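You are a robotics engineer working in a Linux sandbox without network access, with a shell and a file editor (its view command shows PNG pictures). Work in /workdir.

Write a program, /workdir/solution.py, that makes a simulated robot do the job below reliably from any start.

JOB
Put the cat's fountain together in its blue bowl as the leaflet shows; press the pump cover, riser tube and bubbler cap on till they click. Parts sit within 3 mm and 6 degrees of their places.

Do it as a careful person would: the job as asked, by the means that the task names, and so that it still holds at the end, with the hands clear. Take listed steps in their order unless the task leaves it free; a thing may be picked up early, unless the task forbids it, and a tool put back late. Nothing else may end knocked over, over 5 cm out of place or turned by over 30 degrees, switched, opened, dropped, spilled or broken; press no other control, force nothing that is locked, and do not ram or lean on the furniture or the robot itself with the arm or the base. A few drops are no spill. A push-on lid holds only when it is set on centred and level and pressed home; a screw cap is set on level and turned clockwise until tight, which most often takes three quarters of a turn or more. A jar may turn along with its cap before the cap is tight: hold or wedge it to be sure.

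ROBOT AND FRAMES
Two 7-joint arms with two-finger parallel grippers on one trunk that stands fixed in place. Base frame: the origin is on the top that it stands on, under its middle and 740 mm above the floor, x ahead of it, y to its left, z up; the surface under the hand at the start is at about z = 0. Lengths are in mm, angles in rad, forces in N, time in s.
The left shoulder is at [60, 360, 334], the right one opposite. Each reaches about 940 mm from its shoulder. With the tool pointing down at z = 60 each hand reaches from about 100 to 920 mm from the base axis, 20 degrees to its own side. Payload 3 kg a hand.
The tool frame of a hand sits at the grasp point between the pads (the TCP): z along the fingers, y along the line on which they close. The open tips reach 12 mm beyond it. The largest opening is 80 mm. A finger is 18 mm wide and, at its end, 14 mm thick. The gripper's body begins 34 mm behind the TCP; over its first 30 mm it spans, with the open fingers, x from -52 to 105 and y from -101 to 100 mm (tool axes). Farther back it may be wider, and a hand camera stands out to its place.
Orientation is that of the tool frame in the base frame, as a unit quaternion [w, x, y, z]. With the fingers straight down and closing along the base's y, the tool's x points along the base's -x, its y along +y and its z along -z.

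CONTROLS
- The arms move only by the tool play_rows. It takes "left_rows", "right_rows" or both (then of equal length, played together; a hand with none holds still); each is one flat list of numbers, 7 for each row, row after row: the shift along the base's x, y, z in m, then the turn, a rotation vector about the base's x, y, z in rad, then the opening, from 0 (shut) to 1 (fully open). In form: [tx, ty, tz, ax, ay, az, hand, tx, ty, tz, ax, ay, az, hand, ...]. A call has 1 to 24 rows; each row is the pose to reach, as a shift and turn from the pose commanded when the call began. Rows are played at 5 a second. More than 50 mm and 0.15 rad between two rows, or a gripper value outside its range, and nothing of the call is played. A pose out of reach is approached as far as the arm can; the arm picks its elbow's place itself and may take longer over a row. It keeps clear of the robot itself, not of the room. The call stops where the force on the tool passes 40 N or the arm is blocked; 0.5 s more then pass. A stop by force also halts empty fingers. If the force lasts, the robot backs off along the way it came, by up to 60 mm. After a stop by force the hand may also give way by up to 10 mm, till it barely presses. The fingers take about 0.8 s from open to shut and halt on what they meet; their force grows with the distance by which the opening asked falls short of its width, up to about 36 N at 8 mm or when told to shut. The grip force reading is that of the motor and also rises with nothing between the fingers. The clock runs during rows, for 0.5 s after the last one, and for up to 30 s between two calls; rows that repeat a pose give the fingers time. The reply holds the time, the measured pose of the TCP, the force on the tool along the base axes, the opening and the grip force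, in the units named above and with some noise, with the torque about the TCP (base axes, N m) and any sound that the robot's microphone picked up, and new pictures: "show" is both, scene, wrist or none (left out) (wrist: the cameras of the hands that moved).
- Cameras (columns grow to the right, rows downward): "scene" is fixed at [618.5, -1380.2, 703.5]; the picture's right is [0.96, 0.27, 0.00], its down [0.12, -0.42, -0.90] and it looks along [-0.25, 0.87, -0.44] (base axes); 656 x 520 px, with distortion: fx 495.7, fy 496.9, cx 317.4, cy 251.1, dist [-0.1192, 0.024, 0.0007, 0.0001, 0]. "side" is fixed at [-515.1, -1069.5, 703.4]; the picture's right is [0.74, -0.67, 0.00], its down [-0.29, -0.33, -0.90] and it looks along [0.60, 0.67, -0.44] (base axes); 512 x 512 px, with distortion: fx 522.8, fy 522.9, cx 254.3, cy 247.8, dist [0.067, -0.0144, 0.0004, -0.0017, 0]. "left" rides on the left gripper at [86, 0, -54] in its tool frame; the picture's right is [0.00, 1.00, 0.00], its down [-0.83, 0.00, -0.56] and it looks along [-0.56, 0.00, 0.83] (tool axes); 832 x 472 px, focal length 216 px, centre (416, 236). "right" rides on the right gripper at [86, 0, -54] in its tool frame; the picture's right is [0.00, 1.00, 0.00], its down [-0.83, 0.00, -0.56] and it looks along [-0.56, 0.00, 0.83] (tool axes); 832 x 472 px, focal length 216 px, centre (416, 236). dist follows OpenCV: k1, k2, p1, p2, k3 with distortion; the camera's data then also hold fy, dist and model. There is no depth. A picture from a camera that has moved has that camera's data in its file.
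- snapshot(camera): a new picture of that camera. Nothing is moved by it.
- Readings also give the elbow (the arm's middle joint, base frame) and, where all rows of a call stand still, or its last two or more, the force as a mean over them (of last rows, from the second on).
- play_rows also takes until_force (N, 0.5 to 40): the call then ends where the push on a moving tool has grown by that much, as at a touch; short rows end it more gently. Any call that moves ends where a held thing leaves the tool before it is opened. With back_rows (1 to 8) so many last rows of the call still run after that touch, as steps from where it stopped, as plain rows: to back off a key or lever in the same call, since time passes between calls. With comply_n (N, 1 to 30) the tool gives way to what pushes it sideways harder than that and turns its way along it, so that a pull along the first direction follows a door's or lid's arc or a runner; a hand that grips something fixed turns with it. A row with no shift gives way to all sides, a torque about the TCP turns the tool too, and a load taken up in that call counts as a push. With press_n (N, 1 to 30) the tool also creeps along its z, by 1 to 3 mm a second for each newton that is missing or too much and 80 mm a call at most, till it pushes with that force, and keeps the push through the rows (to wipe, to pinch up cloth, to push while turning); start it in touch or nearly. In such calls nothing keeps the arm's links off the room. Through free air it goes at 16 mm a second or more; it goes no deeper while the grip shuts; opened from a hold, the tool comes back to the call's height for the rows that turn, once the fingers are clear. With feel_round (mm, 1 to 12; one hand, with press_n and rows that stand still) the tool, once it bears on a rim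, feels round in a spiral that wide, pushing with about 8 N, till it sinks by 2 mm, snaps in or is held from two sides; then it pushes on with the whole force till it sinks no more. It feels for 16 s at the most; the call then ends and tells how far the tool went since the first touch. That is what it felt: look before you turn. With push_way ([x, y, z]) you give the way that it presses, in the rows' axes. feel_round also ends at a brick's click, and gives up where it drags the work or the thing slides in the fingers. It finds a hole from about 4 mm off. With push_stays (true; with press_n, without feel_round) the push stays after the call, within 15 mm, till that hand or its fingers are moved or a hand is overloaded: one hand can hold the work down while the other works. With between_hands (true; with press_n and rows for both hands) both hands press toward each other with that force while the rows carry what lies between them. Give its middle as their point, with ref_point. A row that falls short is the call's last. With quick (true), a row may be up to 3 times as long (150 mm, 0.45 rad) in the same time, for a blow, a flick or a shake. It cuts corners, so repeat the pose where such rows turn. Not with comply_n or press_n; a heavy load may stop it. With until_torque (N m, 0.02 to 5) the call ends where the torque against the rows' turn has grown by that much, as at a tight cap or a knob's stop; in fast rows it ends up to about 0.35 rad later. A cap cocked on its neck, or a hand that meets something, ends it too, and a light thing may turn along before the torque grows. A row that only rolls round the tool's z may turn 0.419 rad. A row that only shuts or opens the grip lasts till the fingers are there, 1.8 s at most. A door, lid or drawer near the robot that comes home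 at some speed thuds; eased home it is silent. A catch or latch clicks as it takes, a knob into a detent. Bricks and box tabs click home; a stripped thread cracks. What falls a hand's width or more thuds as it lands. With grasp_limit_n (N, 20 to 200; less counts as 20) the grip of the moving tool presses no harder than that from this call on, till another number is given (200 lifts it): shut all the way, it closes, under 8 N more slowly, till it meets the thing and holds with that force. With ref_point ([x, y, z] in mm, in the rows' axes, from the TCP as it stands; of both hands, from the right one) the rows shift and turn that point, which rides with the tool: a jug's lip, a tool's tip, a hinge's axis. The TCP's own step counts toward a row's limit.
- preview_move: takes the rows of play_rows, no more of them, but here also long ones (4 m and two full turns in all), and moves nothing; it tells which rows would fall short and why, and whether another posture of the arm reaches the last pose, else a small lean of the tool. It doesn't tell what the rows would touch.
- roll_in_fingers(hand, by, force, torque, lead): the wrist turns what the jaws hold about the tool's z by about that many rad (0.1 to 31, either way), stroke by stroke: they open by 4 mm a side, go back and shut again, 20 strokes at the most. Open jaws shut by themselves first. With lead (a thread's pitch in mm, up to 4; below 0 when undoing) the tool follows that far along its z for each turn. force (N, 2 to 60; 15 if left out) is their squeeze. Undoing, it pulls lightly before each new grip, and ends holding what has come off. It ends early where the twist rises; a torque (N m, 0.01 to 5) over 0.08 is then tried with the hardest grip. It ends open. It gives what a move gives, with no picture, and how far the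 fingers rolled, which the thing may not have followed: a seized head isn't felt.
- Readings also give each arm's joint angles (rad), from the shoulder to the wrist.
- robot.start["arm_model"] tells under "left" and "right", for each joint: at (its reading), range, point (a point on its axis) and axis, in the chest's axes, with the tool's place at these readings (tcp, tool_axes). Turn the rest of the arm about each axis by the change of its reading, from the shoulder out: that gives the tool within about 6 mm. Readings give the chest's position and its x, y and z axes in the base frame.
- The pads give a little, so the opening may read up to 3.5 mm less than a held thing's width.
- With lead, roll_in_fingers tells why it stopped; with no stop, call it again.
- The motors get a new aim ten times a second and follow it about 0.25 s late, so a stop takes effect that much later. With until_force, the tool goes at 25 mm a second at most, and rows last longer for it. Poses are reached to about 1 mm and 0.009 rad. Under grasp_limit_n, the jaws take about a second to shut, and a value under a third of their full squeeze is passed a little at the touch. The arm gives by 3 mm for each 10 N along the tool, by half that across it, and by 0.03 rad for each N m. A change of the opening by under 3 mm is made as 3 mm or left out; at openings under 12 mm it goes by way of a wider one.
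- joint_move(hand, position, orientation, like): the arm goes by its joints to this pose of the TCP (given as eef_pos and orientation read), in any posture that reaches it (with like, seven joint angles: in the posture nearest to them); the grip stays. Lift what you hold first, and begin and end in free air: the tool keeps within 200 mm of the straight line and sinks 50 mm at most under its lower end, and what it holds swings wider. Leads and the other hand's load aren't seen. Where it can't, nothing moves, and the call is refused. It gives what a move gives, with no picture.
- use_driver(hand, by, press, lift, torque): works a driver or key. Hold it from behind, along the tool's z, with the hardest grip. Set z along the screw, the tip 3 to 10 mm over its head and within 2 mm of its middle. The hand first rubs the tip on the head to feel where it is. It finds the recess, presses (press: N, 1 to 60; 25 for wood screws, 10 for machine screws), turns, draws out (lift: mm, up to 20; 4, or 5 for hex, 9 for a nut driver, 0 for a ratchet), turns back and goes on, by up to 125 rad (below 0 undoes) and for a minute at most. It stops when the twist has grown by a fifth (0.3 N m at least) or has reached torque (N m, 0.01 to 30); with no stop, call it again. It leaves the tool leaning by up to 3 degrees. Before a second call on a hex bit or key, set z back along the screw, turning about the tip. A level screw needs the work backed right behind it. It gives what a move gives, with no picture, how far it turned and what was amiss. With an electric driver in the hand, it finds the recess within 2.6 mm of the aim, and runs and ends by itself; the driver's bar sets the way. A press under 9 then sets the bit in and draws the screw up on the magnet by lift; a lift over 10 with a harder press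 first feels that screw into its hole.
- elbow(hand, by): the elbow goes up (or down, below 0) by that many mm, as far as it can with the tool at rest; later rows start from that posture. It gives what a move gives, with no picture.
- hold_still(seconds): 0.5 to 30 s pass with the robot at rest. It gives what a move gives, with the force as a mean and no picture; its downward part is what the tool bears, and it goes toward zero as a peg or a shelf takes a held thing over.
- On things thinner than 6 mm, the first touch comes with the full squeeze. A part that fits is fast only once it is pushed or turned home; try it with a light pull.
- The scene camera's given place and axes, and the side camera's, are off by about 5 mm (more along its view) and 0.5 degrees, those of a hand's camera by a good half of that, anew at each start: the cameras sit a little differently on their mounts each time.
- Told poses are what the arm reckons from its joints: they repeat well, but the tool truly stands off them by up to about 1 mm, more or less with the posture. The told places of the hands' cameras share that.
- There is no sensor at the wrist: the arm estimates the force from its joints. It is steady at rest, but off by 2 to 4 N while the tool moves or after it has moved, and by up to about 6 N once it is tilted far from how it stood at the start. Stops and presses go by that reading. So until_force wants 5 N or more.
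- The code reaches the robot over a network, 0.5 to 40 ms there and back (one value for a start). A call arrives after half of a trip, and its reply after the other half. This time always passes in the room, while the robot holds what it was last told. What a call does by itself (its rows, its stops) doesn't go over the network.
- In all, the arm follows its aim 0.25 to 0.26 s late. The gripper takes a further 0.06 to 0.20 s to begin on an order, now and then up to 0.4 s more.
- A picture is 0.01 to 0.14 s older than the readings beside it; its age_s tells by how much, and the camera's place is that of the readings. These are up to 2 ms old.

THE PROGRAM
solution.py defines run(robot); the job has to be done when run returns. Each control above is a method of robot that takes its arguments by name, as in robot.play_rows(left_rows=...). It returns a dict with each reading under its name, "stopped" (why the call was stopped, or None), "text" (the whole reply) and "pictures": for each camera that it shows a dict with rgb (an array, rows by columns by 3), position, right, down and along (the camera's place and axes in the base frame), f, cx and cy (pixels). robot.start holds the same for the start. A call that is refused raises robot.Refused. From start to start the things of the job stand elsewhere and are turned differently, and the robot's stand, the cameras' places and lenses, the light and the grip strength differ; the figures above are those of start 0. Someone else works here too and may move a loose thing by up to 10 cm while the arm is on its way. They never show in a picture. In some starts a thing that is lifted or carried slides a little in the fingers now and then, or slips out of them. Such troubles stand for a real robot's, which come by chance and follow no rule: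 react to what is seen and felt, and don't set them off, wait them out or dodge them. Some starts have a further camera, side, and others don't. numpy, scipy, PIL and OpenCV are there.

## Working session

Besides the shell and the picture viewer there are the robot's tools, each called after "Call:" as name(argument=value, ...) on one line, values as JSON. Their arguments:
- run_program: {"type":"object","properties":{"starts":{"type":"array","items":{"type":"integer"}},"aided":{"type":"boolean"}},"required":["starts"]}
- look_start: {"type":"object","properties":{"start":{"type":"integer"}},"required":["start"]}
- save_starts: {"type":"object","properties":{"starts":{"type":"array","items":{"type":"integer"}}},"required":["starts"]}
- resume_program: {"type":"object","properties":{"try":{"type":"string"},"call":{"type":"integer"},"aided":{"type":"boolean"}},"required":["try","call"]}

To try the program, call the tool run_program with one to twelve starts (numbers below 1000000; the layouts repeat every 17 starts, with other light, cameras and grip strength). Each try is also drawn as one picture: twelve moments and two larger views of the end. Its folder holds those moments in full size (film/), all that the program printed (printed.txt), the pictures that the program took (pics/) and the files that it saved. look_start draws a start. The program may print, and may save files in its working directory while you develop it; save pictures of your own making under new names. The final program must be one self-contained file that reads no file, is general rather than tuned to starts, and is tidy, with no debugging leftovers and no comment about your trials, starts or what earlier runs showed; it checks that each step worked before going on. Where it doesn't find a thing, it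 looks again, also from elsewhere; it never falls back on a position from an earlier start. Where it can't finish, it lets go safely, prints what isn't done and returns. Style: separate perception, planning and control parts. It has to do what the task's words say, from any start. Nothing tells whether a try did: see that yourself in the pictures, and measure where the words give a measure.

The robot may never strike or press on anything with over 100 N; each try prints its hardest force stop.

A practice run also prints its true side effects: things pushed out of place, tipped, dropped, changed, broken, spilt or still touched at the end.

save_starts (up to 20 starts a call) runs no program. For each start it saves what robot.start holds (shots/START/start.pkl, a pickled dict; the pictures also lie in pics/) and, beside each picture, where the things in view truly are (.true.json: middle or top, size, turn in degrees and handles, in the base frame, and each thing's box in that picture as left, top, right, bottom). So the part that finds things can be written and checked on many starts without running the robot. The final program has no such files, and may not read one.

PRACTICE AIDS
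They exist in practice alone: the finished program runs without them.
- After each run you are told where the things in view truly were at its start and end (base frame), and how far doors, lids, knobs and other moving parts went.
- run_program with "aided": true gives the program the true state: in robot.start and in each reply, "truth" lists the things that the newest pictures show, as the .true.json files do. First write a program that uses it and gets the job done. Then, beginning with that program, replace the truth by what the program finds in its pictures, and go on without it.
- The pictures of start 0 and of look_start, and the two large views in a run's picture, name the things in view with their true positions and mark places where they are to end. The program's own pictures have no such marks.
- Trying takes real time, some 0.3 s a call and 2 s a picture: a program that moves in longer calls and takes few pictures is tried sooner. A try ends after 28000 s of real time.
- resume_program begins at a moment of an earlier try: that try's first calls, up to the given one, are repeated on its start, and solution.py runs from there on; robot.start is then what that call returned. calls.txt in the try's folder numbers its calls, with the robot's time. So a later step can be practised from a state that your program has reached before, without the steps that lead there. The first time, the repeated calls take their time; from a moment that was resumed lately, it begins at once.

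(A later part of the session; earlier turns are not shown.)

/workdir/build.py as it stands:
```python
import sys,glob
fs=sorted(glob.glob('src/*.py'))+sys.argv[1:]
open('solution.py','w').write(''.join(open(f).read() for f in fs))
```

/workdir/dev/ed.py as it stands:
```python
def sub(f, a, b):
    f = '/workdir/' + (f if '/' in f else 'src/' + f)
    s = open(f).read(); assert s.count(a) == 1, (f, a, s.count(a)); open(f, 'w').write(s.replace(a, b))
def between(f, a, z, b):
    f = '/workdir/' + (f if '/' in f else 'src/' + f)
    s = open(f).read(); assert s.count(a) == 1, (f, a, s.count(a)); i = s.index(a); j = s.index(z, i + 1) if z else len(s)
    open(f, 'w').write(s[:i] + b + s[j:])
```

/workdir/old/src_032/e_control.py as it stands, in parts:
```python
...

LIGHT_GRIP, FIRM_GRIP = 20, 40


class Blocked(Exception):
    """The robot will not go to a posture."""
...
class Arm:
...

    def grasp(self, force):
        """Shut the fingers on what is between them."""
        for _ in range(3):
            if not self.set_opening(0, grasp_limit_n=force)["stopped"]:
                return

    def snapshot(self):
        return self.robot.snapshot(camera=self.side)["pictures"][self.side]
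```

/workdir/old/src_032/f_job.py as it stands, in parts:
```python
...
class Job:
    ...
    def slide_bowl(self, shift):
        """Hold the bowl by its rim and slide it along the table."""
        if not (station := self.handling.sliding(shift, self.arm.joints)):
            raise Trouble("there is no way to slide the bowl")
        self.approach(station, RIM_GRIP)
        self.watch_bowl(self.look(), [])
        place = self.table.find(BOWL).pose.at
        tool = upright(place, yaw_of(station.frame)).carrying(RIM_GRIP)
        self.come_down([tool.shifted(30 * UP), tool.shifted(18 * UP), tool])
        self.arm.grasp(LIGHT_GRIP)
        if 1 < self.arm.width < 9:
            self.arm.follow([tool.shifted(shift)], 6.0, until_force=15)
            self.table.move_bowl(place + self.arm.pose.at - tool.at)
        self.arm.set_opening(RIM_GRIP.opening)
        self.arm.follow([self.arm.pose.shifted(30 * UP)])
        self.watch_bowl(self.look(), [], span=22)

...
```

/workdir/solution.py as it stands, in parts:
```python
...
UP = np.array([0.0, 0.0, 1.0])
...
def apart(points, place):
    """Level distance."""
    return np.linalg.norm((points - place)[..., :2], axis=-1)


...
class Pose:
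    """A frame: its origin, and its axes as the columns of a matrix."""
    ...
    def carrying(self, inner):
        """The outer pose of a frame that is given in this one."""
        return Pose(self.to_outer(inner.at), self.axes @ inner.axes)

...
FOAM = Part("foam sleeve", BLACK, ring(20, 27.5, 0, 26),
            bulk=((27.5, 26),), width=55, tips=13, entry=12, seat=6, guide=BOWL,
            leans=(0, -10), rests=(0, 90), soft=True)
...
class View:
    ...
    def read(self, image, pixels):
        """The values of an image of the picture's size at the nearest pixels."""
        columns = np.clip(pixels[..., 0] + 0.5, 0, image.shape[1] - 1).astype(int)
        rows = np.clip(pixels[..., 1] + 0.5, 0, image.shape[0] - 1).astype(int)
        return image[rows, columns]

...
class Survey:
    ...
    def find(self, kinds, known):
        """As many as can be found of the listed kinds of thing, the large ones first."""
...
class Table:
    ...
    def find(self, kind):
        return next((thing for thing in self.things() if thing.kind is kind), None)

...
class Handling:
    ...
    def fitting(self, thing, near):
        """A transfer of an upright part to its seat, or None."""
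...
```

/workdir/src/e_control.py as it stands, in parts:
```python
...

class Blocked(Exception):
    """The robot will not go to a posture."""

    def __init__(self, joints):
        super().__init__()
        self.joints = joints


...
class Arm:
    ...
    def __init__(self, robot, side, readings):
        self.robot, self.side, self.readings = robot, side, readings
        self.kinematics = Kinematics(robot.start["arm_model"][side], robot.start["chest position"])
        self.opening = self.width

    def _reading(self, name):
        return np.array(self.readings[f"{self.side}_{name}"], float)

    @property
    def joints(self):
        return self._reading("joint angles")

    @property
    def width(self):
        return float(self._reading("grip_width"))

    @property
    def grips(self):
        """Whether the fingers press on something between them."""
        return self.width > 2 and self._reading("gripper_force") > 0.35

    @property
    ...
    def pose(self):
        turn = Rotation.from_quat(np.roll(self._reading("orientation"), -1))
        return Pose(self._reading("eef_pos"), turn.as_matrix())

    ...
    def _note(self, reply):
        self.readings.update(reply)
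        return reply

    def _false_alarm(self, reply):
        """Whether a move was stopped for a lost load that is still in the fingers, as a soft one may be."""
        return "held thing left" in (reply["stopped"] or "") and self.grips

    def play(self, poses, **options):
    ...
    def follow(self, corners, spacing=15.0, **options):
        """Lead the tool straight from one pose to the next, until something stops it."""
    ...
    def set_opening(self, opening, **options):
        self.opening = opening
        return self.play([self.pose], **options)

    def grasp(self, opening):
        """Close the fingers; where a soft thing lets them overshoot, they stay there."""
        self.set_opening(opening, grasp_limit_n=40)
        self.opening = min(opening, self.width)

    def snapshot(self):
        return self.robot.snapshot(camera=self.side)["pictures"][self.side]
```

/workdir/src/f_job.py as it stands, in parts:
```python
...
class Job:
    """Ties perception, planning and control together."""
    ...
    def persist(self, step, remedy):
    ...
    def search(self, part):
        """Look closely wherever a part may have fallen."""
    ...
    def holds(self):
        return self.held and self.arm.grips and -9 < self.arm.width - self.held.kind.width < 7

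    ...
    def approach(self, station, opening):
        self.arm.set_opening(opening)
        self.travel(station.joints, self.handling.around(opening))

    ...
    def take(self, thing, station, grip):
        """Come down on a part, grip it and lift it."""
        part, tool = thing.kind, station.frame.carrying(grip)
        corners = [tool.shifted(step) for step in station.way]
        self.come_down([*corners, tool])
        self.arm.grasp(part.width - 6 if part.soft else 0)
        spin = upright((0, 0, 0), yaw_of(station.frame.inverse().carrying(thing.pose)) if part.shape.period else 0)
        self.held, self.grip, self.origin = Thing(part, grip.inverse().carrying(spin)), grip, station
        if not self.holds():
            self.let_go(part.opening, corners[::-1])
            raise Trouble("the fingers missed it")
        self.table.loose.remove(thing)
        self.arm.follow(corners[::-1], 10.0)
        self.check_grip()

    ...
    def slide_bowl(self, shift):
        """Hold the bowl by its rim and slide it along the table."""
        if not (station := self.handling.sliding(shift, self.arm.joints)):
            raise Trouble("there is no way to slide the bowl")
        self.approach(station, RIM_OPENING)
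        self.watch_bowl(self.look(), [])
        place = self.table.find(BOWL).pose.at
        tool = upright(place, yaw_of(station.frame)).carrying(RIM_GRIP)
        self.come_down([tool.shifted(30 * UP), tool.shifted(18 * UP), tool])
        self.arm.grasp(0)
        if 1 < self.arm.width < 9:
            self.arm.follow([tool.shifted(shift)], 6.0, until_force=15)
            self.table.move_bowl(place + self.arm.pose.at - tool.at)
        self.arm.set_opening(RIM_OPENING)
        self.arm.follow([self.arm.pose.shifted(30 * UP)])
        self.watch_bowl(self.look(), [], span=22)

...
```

```bash
cd /workdir && grep -v snapshot runs/033_start312/log.txt | awk '$1>=176 && $1<=200 || /#/' | sed -n '/^176/,$p' | cut -c1-420 | head -40; echo; for r in 034_start209 034_start312; do grep '^wait' runs/$r/foam.txt; done
```

```text
176 hold_still r t 231.7 [269.1, -312.7, 63.7] q [-0.37, 0.21, 0.83, 2.83, 2.38, -0.22, 0.94] F [0.4, 1.4, 0.1] w 34.5 15.6 {'seconds': 0.5}  
177 play_rows r t 232.8 [269.0, -312.5, 63.3] q [-0.35, 0.21, 0.82, 2.83, 2.37, -0.22, 0.96] F [0.0, -0.5, 1.5] w 35.0 15.1 {'until_force': 15} stopped in row 3 (right hand): the force on the tool changed by as much as was asked; the  
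178 play_rows r t 233.7 [269.1, -313.1, 71.8] q [-0.52, 0.2, 0.95, 2.82, 2.47, -0.26, 0.82] F [0.6, -0.2, -1.1] w 35.0 14.5   
   # watch_held sleev in grip [-1.19 -0.38  3.35] [-0.05 -0.13] s0.76 0.76
   # aim [ 269.4 -311.6    6. ] | bowl [ 269.4 -311.6    0. ] tilt0.0 s0.66; bowl [ 269.4 -311.6    0. ] tilt0.0 s0.66
180 play_rows r t 234.8 [268.8, -313.1, 66.5] q [-0.44, 0.21, 0.89, 2.83, 2.42, -0.24, 0.88] F [0.1, 1.0, -0.7] w 35.0 14.3   
181 play_rows r t 236.6 [268.8, -313.5, 63.7] q [-0.36, 0.21, 0.83, 2.83, 2.38, -0.22, 0.95] F [-0.3, 1.5, 0.5] w 35.2 15.6 {'until_force': 6} stopped in row 6 (right hand): the force on the tool changed by as much as was asked; the  
182 hold_still r t 237.6 [268.8, -313.5, 63.7] q [-0.37, 0.21, 0.83, 2.83, 2.38, -0.22, 0.95] F [-0.4, 1.3, 0.5] w 35.2 15.5 {'seconds': 0.5}  
183 hold_still r t 238.6 [268.8, -313.5, 63.7] q [-0.37, 0.21, 0.83, 2.83, 2.38, -0.22, 0.95] F [-0.3, 1.5, 0.5] w 35.2 15.1 {'seconds': 0.5}  
184 hold_still r t 239.6 [268.8, -313.5, 63.7] q [-0.37, 0.21, 0.83, 2.83, 2.38, -0.22, 0.95] F [-0.2, 1.4, 0.6] w 35.2 15.3 {'seconds': 0.5}  
185 hold_still r t 240.6 [268.8, -313.5, 63.7] q [-0.37, 0.21, 0.83, 2.83, 2.38, -0.22, 0.95] F [-0.3, 1.5, 0.5] w 35.2 15.4 {'seconds': 0.5}  
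186 hold_still r t 241.6 [268.8, -313.5, 63.7] q [-0.37, 0.21, 0.83, 2.83, 2.38, -0.22, 0.95] F [-0.3, 1.4, 0.5] w 35.2 15.4 {'seconds': 0.5}  
187 hold_still r t 242.6 [268.8, -313.5, 63.7] q [-0.37, 0.21, 0.83, 2.83, 2.38, -0.22, 0.95] F [-0.3, 1.5, 0.6] w 35.2 15.5 {'seconds': 0.5}  
188 hold_still r t 243.6 [268.8, -313.5, 63.7] q [-0.37, 0.21, 0.83, 2.83, 2.38, -0.22, 0.95] F [-0.4, 1.5, 0.6] w 35.2 15.3 {'seconds': 0.5}  
189 hold_still r t 244.6 [268.8, -313.5, 63.7] q [-0.37, 0.21, 0.83, 2.83, 2.38, -0.22, 0.95] F [-0.2, 1.4, 0.6] w 35.0 15.3 {'seconds': 0.5}  
190 play_rows r t 245.6 [268.9, -312.5, 63.1] q [-0.37, 0.21, 0.84, 2.83, 2.38, -0.22, 0.94] F [1.0, 1.2, 5.5] w 36.4 18.3 {'until_force': 15} stopped in row 3 (right hand): the force on the tool passed its limit at 40 N (the reading 
191 play_rows r t 246.6 [268.8, -312.9, 71.2] q [-0.5, 0.2, 0.94, 2.82, 2.46, -0.25, 0.84] F [-0.2, 1.2, -1.6] w 35.0 15.1   
   # watch_held sleev in grip [-1.21 -0.56  3.03] [-0.41  0.21] s0.80 0.80
   # aim [ 269.6 -311.4    5.9] | bowl [ 269.6 -311.4   -0.1] tilt0.0 s0.66; bowl [ 269.6 -311.4   -0.1] tilt0.0 s0.66
193 play_rows r t 247.6 [268.1, -310.5, 67.4] q [-0.39, 0.2, 0.87, 2.83, 2.4, -0.24, 0.93] F [0.9, 1.3, 1.0] w 35.0 14.3   
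194 play_rows r t 249.8 [268.4, -311.4, 63.5] q [-0.34, 0.21, 0.82, 2.84, 2.36, -0.22, 0.98] F [1.1, 1.3, 1.0] w 35.0 15.0 {'until_force': 6} stopped in row 8 (right hand): the force on the tool changed by as much as was asked; the  
195 hold_still r t 250.8 [268.4, -311.4, 63.5] q [-0.34, 0.21, 0.82, 2.83, 2.36, -0.22, 0.98] F [1.1, 1.1, 1.0] w 35.0 14.8 {'seconds': 0.5}  
196 hold_still r t 251.8 [268.4, -311.4, 63.5] q [-0.34, 0.21, 0.82, 2.83, 2.36, -0.22, 0.98] F [1.1, 1.1, 0.9] w 35.0 14.3 {'seconds': 0.5}  
197 hold_still r t 252.9 [268.4, -311.4, 63.5] q [-0.34, 0.21, 0.82, 2.83, 2.36, -0.22, 0.98] F [1.2, 1.1, 1.1] w 35.0 14.5 {'seconds': 0.5}  
198 hold_still r t 253.9 [268.4, -311.4, 63.5] q [-0.34, 0.21, 0.82, 2.83, 2.36, -0.22, 0.98] F [1.1, 1.2, 1.0] w 35.0 14.9 {'seconds': 0.5}  
199 hold_still r t 254.9 [268.4, -311.4, 63.5] q [-0.34, 0.21, 0.82, 2.83, 2.36, -0.22, 0.98] F [1.2, 1.1, 1.1] w 35.0 14.7 {'seconds': 0.5}  
200 hold_still r t 255.9 [268.4, -311.4, 63.5] q [-0.34, 0.21, 0.82, 2.83, 2.36, -0.22, 0.98] F [1.3, 1.2, 0.9] w 35.0 14.3 {'seconds': 0.5}  
   # watch_held sleev in grip [-2.09 -0.43  3.25] [-0.54 -0.9 ] s0.77 0.77
   # aim [ 269.6 -311.3    6. ] | bowl [ 269.6 -311.3    0. ] tilt0.0 s0.69; bowl [ 269.6 -311.3    0. ] tilt0.0 s0.69
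   # watch_held sleev in grip [-2.11 -0.02  3.81] [ 0.08 -2.29] s0.76 0.76
   # aim [ 269.5 -311.5    5.8] | bowl [ 269.5 -311.5   -0.2] tilt0.0 s0.68; bowl [ 269.5 -311.5   -0.2] tilt0.0 s0.68
   # !!!!! TROUBLE it does not go into its seat | last: bowl [ 269.5 -311.5   -0.2] tilt0.0 s0.68; bowl [ 269.5 -311.5   -0.2] tilt0.0 s0.68
   # route 2 True
   # watch_held sleev in grip [-0.26  0.21  6.22] [-1.28 -2.9 ] s0.34 0.81
   # route 2 False
   # route 1 False
   # route 1 False
   # route 1 False
   # route 1 False
   # inventory sleev [ 213.4 -578.8   -0. ] tilt0.0 s1.00; holde [ 374.8 -558.3   -0. ] tilt0.0 s0.82; cup [140.8 -65.2  -0. ] tilt0.0 s0.94; cap [ 205.4 -778.6   -0. ] tilt0.0 s0.86; tube [ 401.7 -710.2   -0. ] tilt0.0 s0.81; stand [ 166.2 -492.9    0. ] tilt0.0 s0.71; cartr [ 128.8 -558.    -0. ] tilt0.0 s0.80; cartr [ 177.5 -725.2   -0. ] tilt0.0 s0.81; disc [ 393.1 -133.2   -0. ] tilt0.0 s0.87 3s

wait 49 46.6/3.5! 48.7/2.3 48.7/2.5 48.5/2.2 48.7/2.7 48.7/2.4 48.7/2.3 L 48.9/2.8 48.7/2.4 48.7/2.9 48.9/2.2 48.5/1.9 2
wait 49 42.4/8.0! 48.5/3.6 50.4/4.6 50.2/3.4 50.6/4.8 50.4/4.8 50.2/4.2 L 49.8/5.1 49.4/4.0 49.6/4.3 49.6/4.9 49.6/5.0 3
wait 49 48.3/4.7! 48.1/3.8 48.3/4.7 48.3/4.8 48.3/6.0 48.3/4.5 48.5/5.2 L 48.5/5.6 48.3/5.5 47.7/3.0 48.1/4.4 48.1/4.2 5
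wait 49 47.9/4.5! 47.7/4.1 50.4/9.3 48.3/3.1 48.5/3.9 48.7/3.9 48.5/3.4 L 48.9/5.1 49.1/0.0 49.4/2.1 49.1/1.4 49.4/1.5 12
wait 49 49.8/3.4 49.6/2.8 49.6/2.7 49.8/2.8 49.8/2.9 49.6/2.8 49.6/2.0 L 50.0/3.9 49.4/4.9 49.6/4.8 49.6/4.4 49.6/4.7 2
wait 49 48.3/4.1! 48.3/4.2 48.3/4.0 48.7/5.3 48.5/5.1 48.7/5.2 48.5/5.0 L 48.9/13.9 48.9/1.0 48.9/0.1! 48.9/0.6! 48.9/0.2 13
wait 49 47.7/2.0! 47.7/2.0 47.7/2.4 47.5/2.0 47.5/1.5 47.5/2.1 47.7/2.6 L 47.5/2.0 47.2/2.0 47.2/1.7 47.2/1.8 47.2/1.2 1
wait 49 48.5/5.5! 48.3/4.7 48.3/4.7 48.3/5.6 48.1/4.1 48.3/4.7 48.3/5.5 L 48.3/4.2 48.3/4.6 48.3/3.9 48.3/4.4 48.3/5.2 1
wait 49 46.8/2.5! 48.7/4.7 50.2/2.2 46.0/2.2 47.0/22.6 50.6/3.6 47.0/3.2 L 49.1/0.2 46.8/2.6 49.1/0.5 49.6/1.7 49.4/1.8 12
wait 49 48.5/5.7! 49.1/6.6 48.7/4.9 49.1/6.8 48.5/5.3 42.4/8.8 49.1/4.2 L 49.4/0.6 49.4/1.4 49.4/0.9 49.4/0.8 49.4/0.5 5
wait 49 47.4/3.3! 50.5/8.5 50.7/4.2 49.8/3.6 49.5/2.3 49.5/2.1 49.3/1.9 L 49.3/1.7 49.3/1.8 49.3/2.0 49.3/2.2 49.3/1.7 1
wait 49 46.9/3.6! 49.3/6.0 50.2/3.0 48.8/1.8 48.8/1.9 48.8/2.0 48.8/2.2 L 48.8/1.7 48.8/2.0 48.8/2.4 48.8/2.1 48.8/1.7 0
wait 49 42.3/8.3! 49.1/1.3 49.5/2.7 49.5/1.8 49.1/0.7 49.5/1.8 49.5/1.5 L 49.5/2.5 49.5/2.1 49.1/1.6 49.1/1.4 49.1/1.1 1
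wait 49 47.6/5.4! 51.7/12.3 50.0/3.3 50.2/3.9 50.2/4.4 50.0/4.4 50.2/4.4 L 50.3/4.7 49.5/4.2 49.5/4.6 49.6/4.9 49.6/4.3 3
wait 49 44.9/1.7! 50.2/5.0 50.2/3.9 50.3/4.8 50.3/5.0 50.3/5.1 50.2/4.3 L 50.0/6.0 49.6/4.8 49.6/4.9 49.6/5.0 49.6/5.1 3
wait 49 42.5/8.7! 49.1/1.6 49.1/1.8 49.1/1.0 49.5/2.7 49.3/2.1 49.5/1.6 L 49.1/1.7 49.0/0.9 49.1/1.0 49.0/1.4 49.0/1.0 2
wait 49 42.3/8.2! 48.5/1.2 48.6/1.4 48.6/2.7 48.5/1.3 48.6/2.7 48.5/1.5 L 48.6/2.3 48.6/1.7 48.6/2.4 48.5/1.6 48.5/1.8 1
wait 49 48.6/0.9! 46.8/20.2 49.0/5.5 49.5/0.1 44.2/13.8 49.3/4.7 47.8/1.6 L 48.3/1.2 48.5/1.6 48.5/1.4 48.5/1.4 48.5/1.6 2
wait 49 48.5/5.1! 49.0/7.8 48.5/5.6 48.6/5.8 48.5/5.7 48.3/5.5 48.5/5.3 L 49.0/7.0 49.0/6.7 48.3/5.0 48.5/5.5 47.9/3.7 3
wait 49 48.3/4.6! 48.5/5.4 48.3/4.9 48.8/6.1 48.6/5.9 48.5/5.4 49.0/6.5 L 48.5/5.6 48.3/4.7 47.9/3.5 47.8/3.5 48.1/4.3 5
```

```bash
cd /workdir && grep -n -e 'passed its limit' runs/033_start312/log.txt | cut -c1-300; grep -n -B12 -A3 'passed its limit' runs/033_start312/log.txt | grep -v hold_still | tail -40 | cut -c1-260; cat runs/033_start312/printed.txt | tail; ls runs/033_start312 | head -80 | tr '\n' ' '; grep -n -i ' N' runs/033_start312/calls.txt | head
```

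```text
260:190 play_rows r t 245.6 [268.9, -312.5, 63.1] q [-0.37, 0.21, 0.84, 2.83, 2.38, -0.22, 0.94] F [1.0, 1.2, 5.5] w 36.4 18.3 {'until_force': 15} stopped in row 3 (right hand): the force on the tool passed its limit at 40 N (the reading 
780:608 play_rows r t 740.5 [265.8, -312.5, 31.8] q [0.49, 0.26, 0.1, 2.86, 2.19, -0.06, 1.28] F [0.1, 1.5, 0.6] w 52.9 17.2 {'until_force': 15} stopped in row 20 (right hand): the force on the tool passed its limit at 40 N (the readin 
937:736 play_rows r t 884.9 [266.4, -311.1, 26.9] q [0.59, 0.27, -0.07, 2.83, 2.46, 0.02, 0.93] F [1.2, 5.7, -3.3] w 53.2 18.6 {'until_force': 15} stopped in row 18 (right hand): the force on the tool passed its limit at 101 N (the readi 
938:737 play_rows r t 885.4 [266.2, -312.8, 27.5] q [0.6, 0.27, -0.08, 2.83, 2.48, 0.0, 0.92] F [-0.5, 0.6, 0.6] w 53.2 19.1  stopped in row 1 (right hand): the force on the tool passed its limit at 71 N (the reading 
940:738 play_rows r t 886.0 [265.9, -312.1, 26.8] q [0.6, 0.27, -0.08, 2.83, 2.48, 0.01, 0.92] F [-2.3, 5.1, 10.8] w 53.2 18.0 {'until_force': 15} stopped in row 1 (right hand): the force on the tool passed its limit at 53 N (the reading 
248-   # watch_held sleev in grip [-1.19 -0.38  3.35] [-0.05 -0.13] s0.76 0.76
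249-   # aim [ 269.4 -311.6    6. ] | bowl [ 269.4 -311.6    0. ] tilt0.0 s0.66; bowl [ 269.4 -311.6    0. ] tilt0.0 s0.66
250-180 play_rows r t 234.8 [268.8, -313.1, 66.5] q [-0.44, 0.21, 0.89, 2.83, 2.42, -0.24, 0.88] F [0.1, 1.0, -0.7] w 35.0 14.3   
251-181 play_rows r t 236.6 [268.8, -313.5, 63.7] q [-0.36, 0.21, 0.83, 2.83, 2.38, -0.22, 0.95] F [-0.3, 1.5, 0.5] w 35.2 15.6 {'until_force': 6} stopped in row 6 (right hand): the force on the tool changed by as much as was asked; the  
260:190 play_rows r t 245.6 [268.9, -312.5, 63.1] q [-0.37, 0.21, 0.84, 2.83, 2.38, -0.22, 0.94] F [1.0, 1.2, 5.5] w 36.4 18.3 {'until_force': 15} stopped in row 3 (right hand): the force on the tool passed its limit at 40 N (the reading 
261-191 play_rows r t 246.6 [268.8, -312.9, 71.2] q [-0.5, 0.2, 0.94, 2.82, 2.46, -0.25, 0.84] F [-0.2, 1.2, -1.6] w 35.0 15.1   
262-192 snapshot s192_aim_sleeve
263-   # watch_held sleev in grip [-1.21 -0.56  3.03] [-0.41  0.21] s0.80 0.80
--
773-603 play_rows r t 732.0 [268.2, -312.2, 66.9] q [-0.4, 0.2, 0.89, 2.85, 2.35, -0.23, 0.99] F [0.5, 0.7, -1.6] w 47.9 25.8 {'until_force': 15} stopped in row 3 (right hand): the force on the tool changed by as much as was asked; the  
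774-604 play_rows r t 732.9 [267.7, -312.0, 75.3] q [-0.56, 0.18, 1.02, 2.83, 2.46, -0.25, 0.84] F [0.8, 1.3, -1.3] w 52.5 19.2   
775-605 snapshot s605_aim_sleeve
776-   # watch_held sleev in grip [-3.09 -1.12 -0.68] [0.32 1.21] s0.62 0.67
777-   # aim [ 269.  -311.1    6.1] | bowl [ 269.  -311.1    0.1] tilt0.0 s0.66; bowl [ 269.  -311.1    0.1] tilt0.0 s0.66
778-606 play_rows r t 733.9 [265.3, -313.1, 70.7] q [-0.43, 0.2, 0.93, 2.84, 2.38, -0.26, 0.96] F [-0.4, 0.9, -0.7] w 52.9 17.0   
779-607 play_rows r t 736.0 [264.9, -313.3, 66.6] q [-0.37, 0.21, 0.88, 2.85, 2.34, -0.25, 1.02] F [1.5, 1.0, 0.5] w 52.9 16.6 {'until_force': 6}  
780:608 play_rows r t 740.5 [265.8, -312.5, 31.8] q [0.49, 0.26, 0.1, 2.86, 2.19, -0.06, 1.28] F [0.1, 1.5, 0.6] w 52.9 17.2 {'until_force': 15} stopped in row 20 (right hand): the force on the tool passed its limit at 40 N (the readin 
781-609 play_rows r t 741.5 [265.8, -312.5, 31.7] q [0.49, 0.26, 0.1, 2.86, 2.19, -0.05, 1.28] F [0.1, 1.6, 0.0] w 62.7 0.0   
782-610 play_rows r t 743.4 [265.9, -313.0, 94.5] q [-0.8, 0.15, 1.23, 2.81, 2.61, -0.33, 0.67] F [0.9, 0.6, -1.3] w 62.7 0.1   
783-611 snapshot s611_check_seated_sleeve
--
930-731 play_rows r t 876.6 [264.2, -313.3, 56.2] q [0.17, 0.14, 0.3, 2.87, 2.51, -0.08, 0.84] F [0.2, 0.3, -0.6] w 49.6 22.8 {'until_force': 15} stopped in row 4 (right hand): the force on the tool changed by as much as was asked; the  
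931-732 play_rows r t 877.6 [264.2, -313.3, 65.1] q [-0.19, 0.13, 0.63, 2.86, 2.55, -0.13, 0.75] F [0.8, 0.4, -0.6] w 53.0 18.2   
932-733 snapshot s733_aim_sleeve
933-   # watch_held sleev in grip [-2.69 -1.2  10.77] [-3.22  1.36] s0.71 0.70
934-   # aim [ 268.8 -311.     5.8] | bowl [ 268.8 -311.    -0.2] tilt0.0 s0.69; bowl [ 268.8 -311.    -0.2] tilt0.0 s0.69
935-734 play_rows r t 878.8 [268.4, -311.5, 58.9] q [0.2, 0.15, 0.32, 2.86, 2.44, -0.12, 0.94] F [-0.1, 0.8, 0.6] w 53.2 18.2   
936-735 play_rows r t 880.9 [267.7, -312.1, 54.5] q [0.39, 0.16, 0.15, 2.86, 2.43, -0.1, 0.98] F [0.1, 1.7, -0.1] w 53.2 18.4 {'until_force': 6}  
937:736 play_rows r t 884.9 [266.4, -311.1, 26.9] q [0.59, 0.27, -0.07, 2.83, 2.46, 0.02, 0.93] F [1.2, 5.7, -3.3] w 53.2 18.6 {'until_force': 15} stopped in row 18 (right hand): the force on the tool passed its limit at 101 N (the readi 
938:737 play_rows r t 885.4 [266.2, -312.8, 27.5] q [0.6, 0.27, -0.08, 2.83, 2.48, 0.0, 0.92] F [-0.5, 0.6, 0.6] w 53.2 19.1  stopped in row 1 (right hand): the force on the tool passed its limit at 71 N (the reading 
939-   # !!!!! TROUBLE it does not go into its seat | last: bowl [ 268.8 -311.    -0.2] tilt0.0 s0.69; bowl [ 268.8 -311.    -0.2] tilt0.0 s0.69
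940:738 play_rows r t 886.0 [265.9, -312.1, 26.8] q [0.6, 0.27, -0.08, 2.83, 2.48, 0.01, 0.92] F [-2.3, 5.1, 10.8] w 53.2 18.0 {'until_force': 15} stopped in row 1 (right hand): the force on the tool passed its limit at 53 N (the reading 
941-   # route None True
942-   # route None True
943-   # route None True
pump motor: the bowl is not where it was seen
foam sleeve: it does not go into its seat
foam sleeve: it does not go into its seat
foam sleeve: it does not go into its seat
real 1676 s, robot 975 s
calls.txt film film.png log.txt pics printed.txt s004_look_from_motor.pkl s004_look_from_motor.png s006_look_from_motor.pkl s006_look_from_motor.png s008_look_from_motor.pkl s008_look_from_motor.png s010_look_from_motor.pkl s010_look_from_motor.png s012_look_from_motor.pkl s012_look_from_motor.png s016_look_from_motor.pkl s016_look_from_motor.png s018_look_from_motor.pkl s018_look_from_motor.png s020_look_from_motor.pkl s020_look_from_motor.png s022_look_from_motor.pkl s022_look_from_motor.png s028_look_from_motor.pkl s028_look_from_motor.png s030_look_from_motor.pkl s030_look_from_motor.png s032_look_from_motor.pkl s032_look_from_motor.png s034_look_from_motor.pkl s034_look_from_motor.png s036_look_from_motor.pkl s036_look_from_motor.png s041_look_from_motor.pkl s041_look_from_motor.png s044_look_from_motor.pkl s044_look_from_motor.png s047_look_from_motor.pkl s047_look_from_motor.png s049_look_from_motor.pkl s049_look_from_motor.png s053_look_from_motor.pkl s053_look_from_motor.png s055_look_from_motor.pkl s055_look_from_motor.png s061_fetch_motor.pkl s061_fetch_motor.png s067_aim_motor.pkl s067_aim_motor.png s069_aim_motor.pkl s069_aim_motor.png s074_check_seated_motor.pkl s074_check_seated_motor.png s078_fetch_impeller.pkl s078_fetch_impeller.png s086_aim_impeller.pkl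 s086_aim_impeller.png s088_aim_impeller.pkl s088_aim_impeller.png s093_check_seated_impeller.pkl s093_check_seated_impeller.png s098_fetch_cover.pkl s098_fetch_cover.png s105_aim_cover.pkl s105_aim_cover.png s107_aim_cover.pkl s107_aim_cover.png s114_check_seated_cover.pkl s114_check_seated_cover.png s119_fetch_sleeve.pkl s119_fetch_sleeve.png s125_aim_sleeve.pkl s125_aim_sleeve.png s127_aim_sleeve.pkl s127_aim_sleeve.png s140_aim_sleeve.pkl s140_aim_sleeve.png s153_aim_sleeve.pkl s153_aim_sleeve.png 
```

```bash
cd /workdir && python3 - <<'E'
import re,glob,collections,numpy as np
D=collections.defaultdict(list)
for f in glob.glob('runs/026_*/log.txt'):
    for l in open(f):
        m=re.search(r'watch_held (\w+) in grip \[([^\]]*)\] \[([^\]]*)\] s([\d.]+) ([\d.]+)',l)
        if m: D[m[1]].append([*map(float,m[2].split()),*map(float,m[3].split())])
np.set_printoptions(precision=1,suppress=True,linewidth=150)
for k,v in D.items():
    v=np.array(v); print(k,len(v),'min',v.min(0),'max',v.max(0),'med',np.median(v,0))
E
grep -h 'until_force.: 15' runs/026_start200/log.txt | cut -c1-250 | sed -E "s/ q \[[^]]*\] F/ F/"
```

```text
motor 32 min [-0.9 -0.9 -1.2 -0.7 -0.7] max [1.5 0.8 2.1 1.3 0.6] med [ 0.3 -0.1 -0.2 -0.3  0.1]
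impel 32 min [-0.9 -1.2 -1.1 -1.3 -0.7] max [2.6 0.7 2.5 0.4 1.4] med [ 0.8 -0.4 -0.2 -0.6  0.2]
cover 24 min [-1.  -0.9 -0.7 -0.3 -0.2] max [1.7 1.  1.2 0.5 0.6] med [-0.  -0.   0.   0.   0.2]
sleev 25 min [-2.8 -0.9 -4.2 -0.7 -0.5] max [2.1 1.  1.5 1.  0.5] med [-0.3  0.1 -0.3  0.1 -0. ]
tube 24 min [-1.5 -0.9 -1.2 -1.  -0.3] max [1.6 1.1 0.7 1.2 0.6] med [ 0.3 -0.2 -0.2  0.3  0.1]
holde 25 min [-1.4 -0.4 -2.3 -0.6 -0.5] max [0.6 1.  0.7 0.5 0.4] med [-0.2 -0.  -0.3 -0.2 -0.1]
cartr 49 min [-2.1 -0.8 -1.1 -2.5 -1.1] max [2.2 1.1 0.9 1.  0.7] med [ 0.1  0.1 -0.2 -0.1 -0.2]
disc 24 min [-0.6 -0.6 -0.1 -0.8 -0.7] max [0.7 0.8 1.  0.5 0.6] med [-0.1  0.3  0.5 -0.1 -0.1]
cup 24 min [-1.5 -0.8 -0.6 -0.3 -0.5] max [0.6 0.9 1.4 1.3 0.5] med [-0.6 -0.1  0.   0.1  0.1]
cap 24 min [-1.4 -0.9 -0.8 -0.7 -0.7] max [1.5 0.8 0.7 0.3 0.6] med [ 0.1  0.  -0.  -0.1 -0. ]
59 play_rows r t 96.0 [313.5, -347.7, 27.1] F [0.2, 1.3, 8.8] w 31.1 44.7 {'until_force': 15}  
78 play_rows r t 121.9 [313.4, -347.7, 40.5] F [-5.4, 1.4, 3.7] w 17.8 44.5 {'until_force': 15}  
96 play_rows r t 144.8 [313.0, -347.8, 40.8] F [0.6, -0.2, 8.3] w 30.7 43.9 {'until_force': 15}  
115 play_rows r t 169.4 [311.6, -347.9, 30.5] F [0.6, 1.6, 6.2] w 52.9 25.2 {'until_force': 15}  
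137 play_rows r t 200.5 [313.6, -347.3, 87.7] F [-1.1, -0.1, 8.5] w 17.8 43.8 {'until_force': 15}  
159 play_rows r t 241.9 [314.7, -346.5, 61.1] F [-1.7, -1.4, 5.1] w 41.1 43.9 {'until_force': 15}  
181 play_rows r t 273.0 [313.0, -293.5, 61.5] F [-1.3, 1.3, 7.8] w 38.1 44.1 {'until_force': 15}  
200 play_rows r t 297.1 [312.8, -400.7, 61.3] F [-0.4, 0.4, 8.7] w 38.5 44.1 {'until_force': 15}  
220 play_rows r t 329.1 [314.2, -346.4, 75.8] F [-1.4, 1.3, 9.9] w 27.4 43.8 {'until_force': 15}  
243 play_rows r t 363.5 [313.1, -346.8, 98.9] F [-1.3, -0.4, 1.9] w 52.9 44.3 {'until_force': 15}  
267 play_rows r t 390.2 [315.4, -345.6, 118.9] F [-1.3, -0.2, 8.4] w 22.6 44.0 {'until_force': 15}  
272 play_rows r t 396.6 [315.8, -346.3, 148.9] F [0.8, -0.8, -1.0] w 31.8 0.0 {'until_force': 15}  
```

```bash
cd /workdir && python3 - <<'E'
exec(open('dev/ed.py').read())
sub('e_control.py','''    @property
    def grips(self):
        """Whether the fingers press on something between them."""
        return self.width > 2 and self._reading("gripper_force") > 0.35

''','''    @property
    def squeeze(self):
        return float(self._reading("gripper_force"))

''')
sub('e_control.py','''    def _false_alarm(self, reply):
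        """Whether a move was stopped for a lost load that is still in the fingers, as a soft one may be."""
        return "held thing left" in (reply["stopped"] or "") and self.grips
''','''    def rest(self, seconds):
        self._note(self.robot.hold_still(seconds=seconds))

    def grips(self):
        """Whether the fingers press on something; a soft thing may give way for a moment, so they feel again."""
        for _ in range(3):
            if self.squeeze > 0.35:
                break
            self.rest(0.5)
        return self.width > 2 and self.squeeze > 0.35

    def _false_alarm(self, reply):
        """Whether a move was stopped for a lost load that is still in the fingers."""
        return "held thing left" in (reply["stopped"] or "") and self.grips()
''')
between('e_control.py','    def grasp(self, opening):','    def snapshot','''    def grasp(self, force):
        self.set_opening(0, grasp_limit_n=force)

    def grasp_softly(self, opening):
        """Close on a soft thing only so far; anew, if it does not come to lie quietly in the fingers."""
        for attempt in range(6):
            if attempt:
                self.set_opening(opening + 16)
            self.set_opening(opening, grasp_limit_n=FIRM_GRIP)
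            self.rest(2.5)
            if all(self.rest(0.5) or 0.8 < self.squeeze < 3.5 for _ in range(2)):
                return

''')
sub('e_control.py','''class Blocked(Exception):''','''LIGHT_GRIP, FIRM_GRIP = 20, 40


class Blocked(Exception):''')
sub('f_job.py','self.held and self.arm.grips and','self.held and self.arm.grips() and')
sub('f_job.py','''        self.arm.grasp(part.width - 6 if part.soft else 0)
''','''        if part.soft:
            self.arm.grasp_softly(part.width - 6)
        else:
            self.arm.grasp(FIRM_GRIP)
''')
sub('f_job.py','''        self.arm.grasp(0)
        if 1 <''','''        self.arm.grasp(LIGHT_GRIP)
        if 1 <''')
E
cat > dev/foam4.py <<'E'


def run(robot):
    j = Job(robot); arm = j.arm
    j.persist(j.prepare, lambda: None)
    thing = j.table.find(FOAM); tr = j.handling.fitting(thing, j.at_bowl)
    j.approach(tr.take, 67)
    axes = tr.take.frame.carrying(tr.grip).axes
    def foam():
        r = robot.snapshot(camera='right')
        return [t for t in r['truth'] if t['name'] == 'foam sleeve'][0]
    def fmt(r): return '%.1f/%.1f%s' % (r['right_grip_width'], r['right_gripper_force'], '!' if r['stopped'] else '')
    def still(s=0.5): return fmt(arm._note(robot.hold_still(seconds=s)))
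    def goto(*ps, **k): return fmt(arm.follow([Pose(np.array(p, float), axes) for p in ps], 10.0, **k))
    res = {}; out = open('foam.txt', 'w')
    for n in range(30):
        lim, target = [(40, 49), (20, 49), (40, 47.5)][n % 3]
        f = foam()
        if f.get('tilt', 0) > 8 or f['centre'][2] > 15 or apart(np.array(f['centre']), thing.pose.at) > 30: print('lost', f['centre'], f.get('tilt')); break
        home = np.array([*f['centre'][:2], 24]); back = np.array([*thing.pose.at[:2], 24])
        goto(home + 25 * UP); goto(home, until_force=10)
        a = []
        for k in range(6):
            if k: arm.set_opening(65); a.append('|')
            arm.set_opening(target, grasp_limit_n=lim)
            still(2); a.append(still()); s1 = arm.squeeze; a.append(still())
            if 0.8 < min(s1, arm.squeeze) and max(s1, arm.squeeze) < 3.5: break
        a += ['L', goto(home + 12 * UP), goto(home + (8, 8, 20), back + (-8, -8, 12), back + 12 * UP), still(2), still(3), still(3)]
        g = foam(); sunk = int(25 - g['centre'][2])
        if sunk < 10: goto(back + max(sunk, 0) * UP + 3 * UP, until_force=6); arm.follow([Pose(back + max(sunk, 0) * UP, axes)], 1.0, until_force=6)
        arm.set_opening(67); still(1); goto(arm.pose.at * (1, 1, 0) + 49 * UP)
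        res.setdefault((lim, target), []).append((k, sunk))
        print(lim, target, *a, sunk, file=out, flush=True)
    for k, v in res.items(): print(k, v)
E
python3 build.py dev/foam4.py && python3 -c "import ast;ast.parse(open('/workdir/solution.py').read())"
```

```text
(no output)
```

Call:
run_program(starts=[209,312,211,204], aided=true)

```text
start 209: the program ran to its end; ended at 1440 s after 951 calls; force stops 6, the hardest at 49 N; side effects: none; picture: runs/035_start209/film.png
truly, at the start (base frame, mm): fountain bowl middle [310.0, -350.0, 30.0], turned -90.0 degrees; pump motor middle [180.0, -285.0, 11.0], turned -86.0 degrees; impeller middle [154.0, -489.0, 18.0], turned -73.0 degrees; foam sleeve middle [195.0, -562.0, 13.0], turned -85.0 degrees; filter holder middle [375.0, -560.0, 11.0], turned -65.0 degrees; charcoal cartridge middle [218.0, -635.0, 8.0], turned -81.0 degrees; charcoal cartridge middle [192.0, -708.0, 8.0], turned -84.0 degrees; drinking disc middle [370.0, -134.0, 11.0], turned -92.0 degrees; spout cup middle [106.0, -156.0, 14.0], turned -111.0 degrees; pump cover middle [228.0, -172.0, 15.0], turned -71.0 degrees; riser tube middle [429.0, -715.0, 35.0], turned -114.0 degrees; bubbler cap middle [388.0, -757.0, 8.0], turned -81.0 degrees; white clothespin middle [235.0, 15.0, 8.0], turned 14.0 degrees; yellow t-shirt middle [416.0, 261.0, 2.0], its own corners (two of the hem, then the upper outer ends) [[166.0, 398.0, 2.0], [207.0, 67.0, 2.0], [561.0, 24.0, 3.0], [499.0, 525.0, 3.0]], the middle of its top edge [617.0, 285.0, 2.0], 100% lying open; fountain leaflet middle [603.0, -378.0, 133.0], turned -90.0 degrees
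truly, at the end (base frame, mm): fountain bowl middle [310.0, -350.0, 30.0], turned -90.0 degrees; pump motor middle [180.0, -285.0, 11.0], turned -86.0 degrees; impeller middle [154.0, -489.0, 18.0], turned -73.0 degrees; foam sleeve middle [198.0, -561.0, 13.0], turned -89.0 degrees; filter holder middle [375.0, -560.0, 11.0], turned -65.0 degrees; charcoal cartridge middle [218.0, -635.0, 8.0], turned -81.0 degrees; charcoal cartridge middle [192.0, -708.0, 8.0], turned -84.0 degrees; drinking disc middle [370.0, -134.0, 11.0], turned -92.0 degrees; spout cup middle [106.0, -156.0, 14.0], turned -111.0 degrees; pump cover middle [228.0, -172.0, 15.0], turned -71.0 degrees; riser tube middle [429.0, -715.0, 35.0], turned -114.0 degrees; bubbler cap middle [388.0, -757.0, 8.0], turned -81.0 degrees; impeller stand middle [154.0, -489.0, 6.0], turned -73.0 degrees; yellow t-shirt middle [416.0, 261.0, 2.0], its own corners (two of the hem, then the upper outer ends) [[166.0, 398.0, 2.0], [207.0, 67.0, 2.0], [561.0, 24.0, 3.0], [499.0, 525.0, 3.0]], the middle of its top edge [617.0, 285.0, 2.0], 100% lying open; white clothespin middle [235.0, 15.0, 8.0], turned 14.0 degrees; folded blue t-shirt middle [448.0, 672.0, 31.0], turned -89.0 degrees
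(40, 49) [(5, 2), (0, 1), (5, 7), (1, 1), (5, 8), (0, 0), (0, 9), (5, 12), (0, 0), (5, 8)]
(20, 49) [(0, 14), (0, 1), (0, -1), (5, 12), (0, 3), (5, 7), (5, 12), (0, 0), (1, -1), (5, 12)]
(40, 47.5) [(1, 1), (0, 0), (3, 7), (5, 7), (0, 2), (5, 12), (5, 13), (0, 1), (5, 12), (5, 12)]

start 312: the program ran to its end; ended at 1265 s after 903 calls; force stops 3, the hardest at 40 N; side effects: none; picture: runs/035_start312/film.png
truly, at the start (base frame, mm): fountain bowl middle [311.0, -349.0, 30.0], turned -90.0 degrees; pump motor middle [268.0, -153.0, 11.0], turned -87.0 degrees; impeller middle [167.0, -494.0, 18.0], turned -110.0 degrees; foam sleeve middle [213.0, -579.0, 13.0], turned -87.0 degrees; filter holder middle [375.0, -560.0, 11.0], turned -65.0 degrees; charcoal cartridge middle [129.0, -559.0, 8.0], turned -75.0 degrees; charcoal cartridge middle [177.0, -726.0, 8.0], turned -99.0 degrees; drinking disc middle [394.0, -135.0, 11.0], turned -94.0 degrees; spout cup middle [141.0, -66.0, 14.0], turned -77.0 degrees; pump cover middle [151.0, -191.0, 15.0], turned -125.0 degrees; riser tube middle [402.0, -712.0, 35.0], turned -120.0 degrees; bubbler cap middle [205.0, -779.0, 8.0], turned -102.0 degrees; fountain leaflet middle [607.0, -278.0, 133.0], turned -90.0 degrees; impeller stand middle [167.0, -494.0, 6.0], turned -110.0 degrees; white clothespin middle [235.0, 15.0, 8.0], turned 14.0 degrees
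truly, at the end (base frame, mm): fountain bowl middle [311.0, -349.0, 30.0], turned -90.0 degrees; pump motor middle [268.0, -153.0, 11.0], turned -87.0 degrees; impeller middle [167.0, -494.0, 18.0], turned -110.0 degrees; foam sleeve middle [215.0, -577.0, 13.0], turned -75.0 degrees; filter holder middle [375.0, -560.0, 11.0], turned -65.0 degrees; charcoal cartridge middle [129.0, -559.0, 8.0], turned -75.0 degrees; charcoal cartridge middle [177.0, -726.0, 8.0], turned -99.0 degrees; drinking disc middle [394.0, -135.0, 11.0], turned -94.0 degrees; spout cup middle [141.0, -66.0, 14.0], turned -77.0 degrees; pump cover middle [151.0, -191.0, 15.0], turned -125.0 degrees; riser tube middle [402.0, -712.0, 35.0], turned -120.0 degrees; bubbler cap middle [205.0, -779.0, 8.0], turned -102.0 degrees; impeller stand middle [167.0, -494.0, 6.0], turned -110.0 degrees; yellow t-shirt middle [416.0, 261.0, 2.0], its own corners (two of the hem, then the upper outer ends) [[166.0, 398.0, 2.0], [207.0, 67.0, 2.0], [561.0, 24.0, 3.0], [499.0, 525.0, 3.0]], the middle of its top edge [617.0, 285.0, 2.0], 100% lying open; white clothespin middle [235.0, 15.0, 8.0], turned 14.0 degrees; folded blue t-shirt middle [448.0, 672.0, 31.0], turned -89.0 degrees
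(40, 49) [(1, 1), (0, 13), (5, 2), (0, 1), (5, 3), (0, 7), (5, 6), (5, 8), (5, 8), (3, 12)]
(20, 49) [(0, 0), (5, 12), (0, 9), (0, 1), (1, 1), (0, 2), (5, 13), (5, 12), (5, 12), (3, 12)]
(40, 47.5) [(1, 0), (0, 1), (0, 12), (0, 0), (5, 12), (0, 1), (0, 1), (5, 8), (4, 1), (0, 0)]

start 211: the program ran to its end; ended at 42 s after 26 calls; force stops 0; side effects: none; picture: runs/035_start211/film.png
truly, at the start (base frame, mm): fountain bowl middle [310.0, -350.0, 30.0], turned -90.0 degrees; pump motor middle [148.0, -236.0, 11.0], turned -108.0 degrees; impeller middle [172.0, -438.0, 18.0], turned -122.0 degrees; foam sleeve middle [218.0, -574.0, 13.0], turned -89.0 degrees; filter holder middle [375.0, -560.0, 11.0], turned -65.0 degrees; charcoal cartridge middle [141.0, -525.0, 8.0], turned -83.0 degrees; charcoal cartridge middle [123.0, -706.0, 8.0], turned -99.0 degrees; drinking disc middle [366.0, -132.0, 11.0], turned -90.0 degrees; spout cup middle [100.0, -112.0, 14.0], turned -55.0 degrees; pump cover middle [215.0, -175.0, 15.0], turned -100.0 degrees; riser tube middle [240.0, -703.0, 35.0], turned -64.0 degrees; bubbler cap middle [384.0, -754.0, 8.0], turned -74.0 degrees; fountain leaflet middle [604.0, -400.0, 133.0], turned -90.0 degrees; impeller stand middle [172.0, -438.0, 6.0], turned -122.0 degrees
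truly, at the end (base frame, mm): fountain bowl middle [310.0, -350.0, 30.0], turned -90.0 degrees; pump motor middle [148.0, -236.0, 11.0], turned -108.0 degrees; impeller middle [172.0, -438.0, 18.0], turned -122.0 degrees; foam sleeve middle [217.0, -513.0, 13.0], turned -92.0 degrees; filter holder middle [375.0, -560.0, 11.0], turned -65.0 degrees; charcoal cartridge middle [141.0, -525.0, 8.0], turned -83.0 degrees; charcoal cartridge middle [123.0, -706.0, 8.0], turned -99.0 degrees; drinking disc middle [366.0, -132.0, 11.0], turned -90.0 degrees; spout cup middle [100.0, -112.0, 14.0], turned -55.0 degrees; pump cover middle [215.0, -175.0, 15.0], turned -100.0 degrees; riser tube middle [240.0, -703.0, 35.0], turned -64.0 degrees; bubbler cap middle [384.0, -754.0, 8.0], turned -74.0 degrees; impeller stand middle [172.0, -438.0, 6.0], turned -122.0 degrees; yellow t-shirt middle [416.0, 261.0, 2.0], its own corners (two of the hem, then the upper outer ends) [[166.0, 398.0, 2.0], [207.0, 67.0, 2.0], [561.0, 24.0, 3.0], [499.0, 525.0, 3.0]], the middle of its top edge [617.0, 285.0, 2.0], 100% lying open; white clothespin middle [235.0, 15.0, 8.0], turned 14.0 degrees; fountain leaflet middle [604.0, -400.0, 133.0], turned -90.0 degrees
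lost [217.0, -513.0, 13.0] 0

start 204: the program ran to its end; ended at 1017 s after 699 calls; force stops 0; side effects: none; picture: runs/035_start204/film.png
truly, at the start (base frame, mm): fountain bowl middle [295.0, -346.0, 30.0], turned -91.0 degrees; pump motor middle [240.0, -209.0, 11.0], turned -78.0 degrees; impeller middle [137.0, -472.0, 18.0], turned -126.0 degrees; foam sleeve middle [225.0, -563.0, 13.0], turned -90.0 degrees; filter holder middle [375.0, -560.0, 11.0], turned -65.0 degrees; charcoal cartridge middle [109.0, -635.0, 8.0], turned -129.0 degrees; charcoal cartridge middle [209.0, -671.0, 8.0], turned -80.0 degrees; drinking disc middle [393.0, -149.0, 11.0], turned -91.0 degrees; spout cup middle [235.0, -74.0, 14.0], turned -115.0 degrees; pump cover middle [119.0, -163.0, 15.0], turned -65.0 degrees; riser tube middle [167.0, -575.0, 35.0], turned -64.0 degrees; bubbler cap middle [191.0, -785.0, 8.0], turned -108.0 degrees; fountain leaflet middle [605.0, -379.0, 133.0], turned -90.0 degrees
truly, at the end (base frame, mm): fountain bowl middle [295.0, -346.0, 30.0], turned -91.0 degrees; impeller middle [137.0, -472.0, 18.0], turned -126.0 degrees; foam sleeve middle [225.0, -562.0, 13.0], turned -105.0 degrees; filter holder middle [375.0, -560.0, 11.0], turned -65.0 degrees; charcoal cartridge middle [109.0, -635.0, 8.0], turned -129.0 degrees; charcoal cartridge middle [209.0, -671.0, 8.0], turned -80.0 degrees; drinking disc middle [393.0, -149.0, 11.0], turned -91.0 degrees; spout cup middle [235.0, -74.0, 14.0], turned -115.0 degrees; pump cover middle [119.0, -163.0, 15.0], turned -65.0 degrees; riser tube middle [167.0, -575.0, 35.0], turned -64.0 degrees; bubbler cap middle [191.0, -785.0, 8.0], turned -108.0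 degrees; impeller stand middle [137.0, -472.0, 6.0], turned -126.0 degrees; yellow t-shirt middle [416.0, 261.0, 2.0], its own corners (two of the hem, then the upper outer ends) [[166.0, 398.0, 2.0], [207.0, 67.0, 2.0], [561.0, 24.0, 3.0], [499.0, 525.0, 3.0]], the middle of its top edge [617.0, 285.0, 2.0], 100% lying open; white clothespin middle [235.0, 15.0, 8.0], turned 14.0 degrees; fountain leaflet middle [605.0, -379.0, 133.0], turned -90.0 degrees; folded blue t-shirt middle [448.0, 672.0, 31.0], turned -89.0 degrees
(40, 49) [(0, 0), (0, 1), (0, 1), (0, 0), (0, 1), (0, 0), (0, 1), (5, 6), (1, 12), (5, 10)]
(20, 49) [(0, 1), (0, 0), (0, 1), (0, 0), (0, 1), (0, 0), (5, 9), (0, 6), (1, 12), (5, 2)]
(40, 47.5) [(0, 1), (0, 1), (0, 0), (0, 0), (0, 1), (0, 1), (0, 0), (0, 0), (5, 8), (0, 2)]
```

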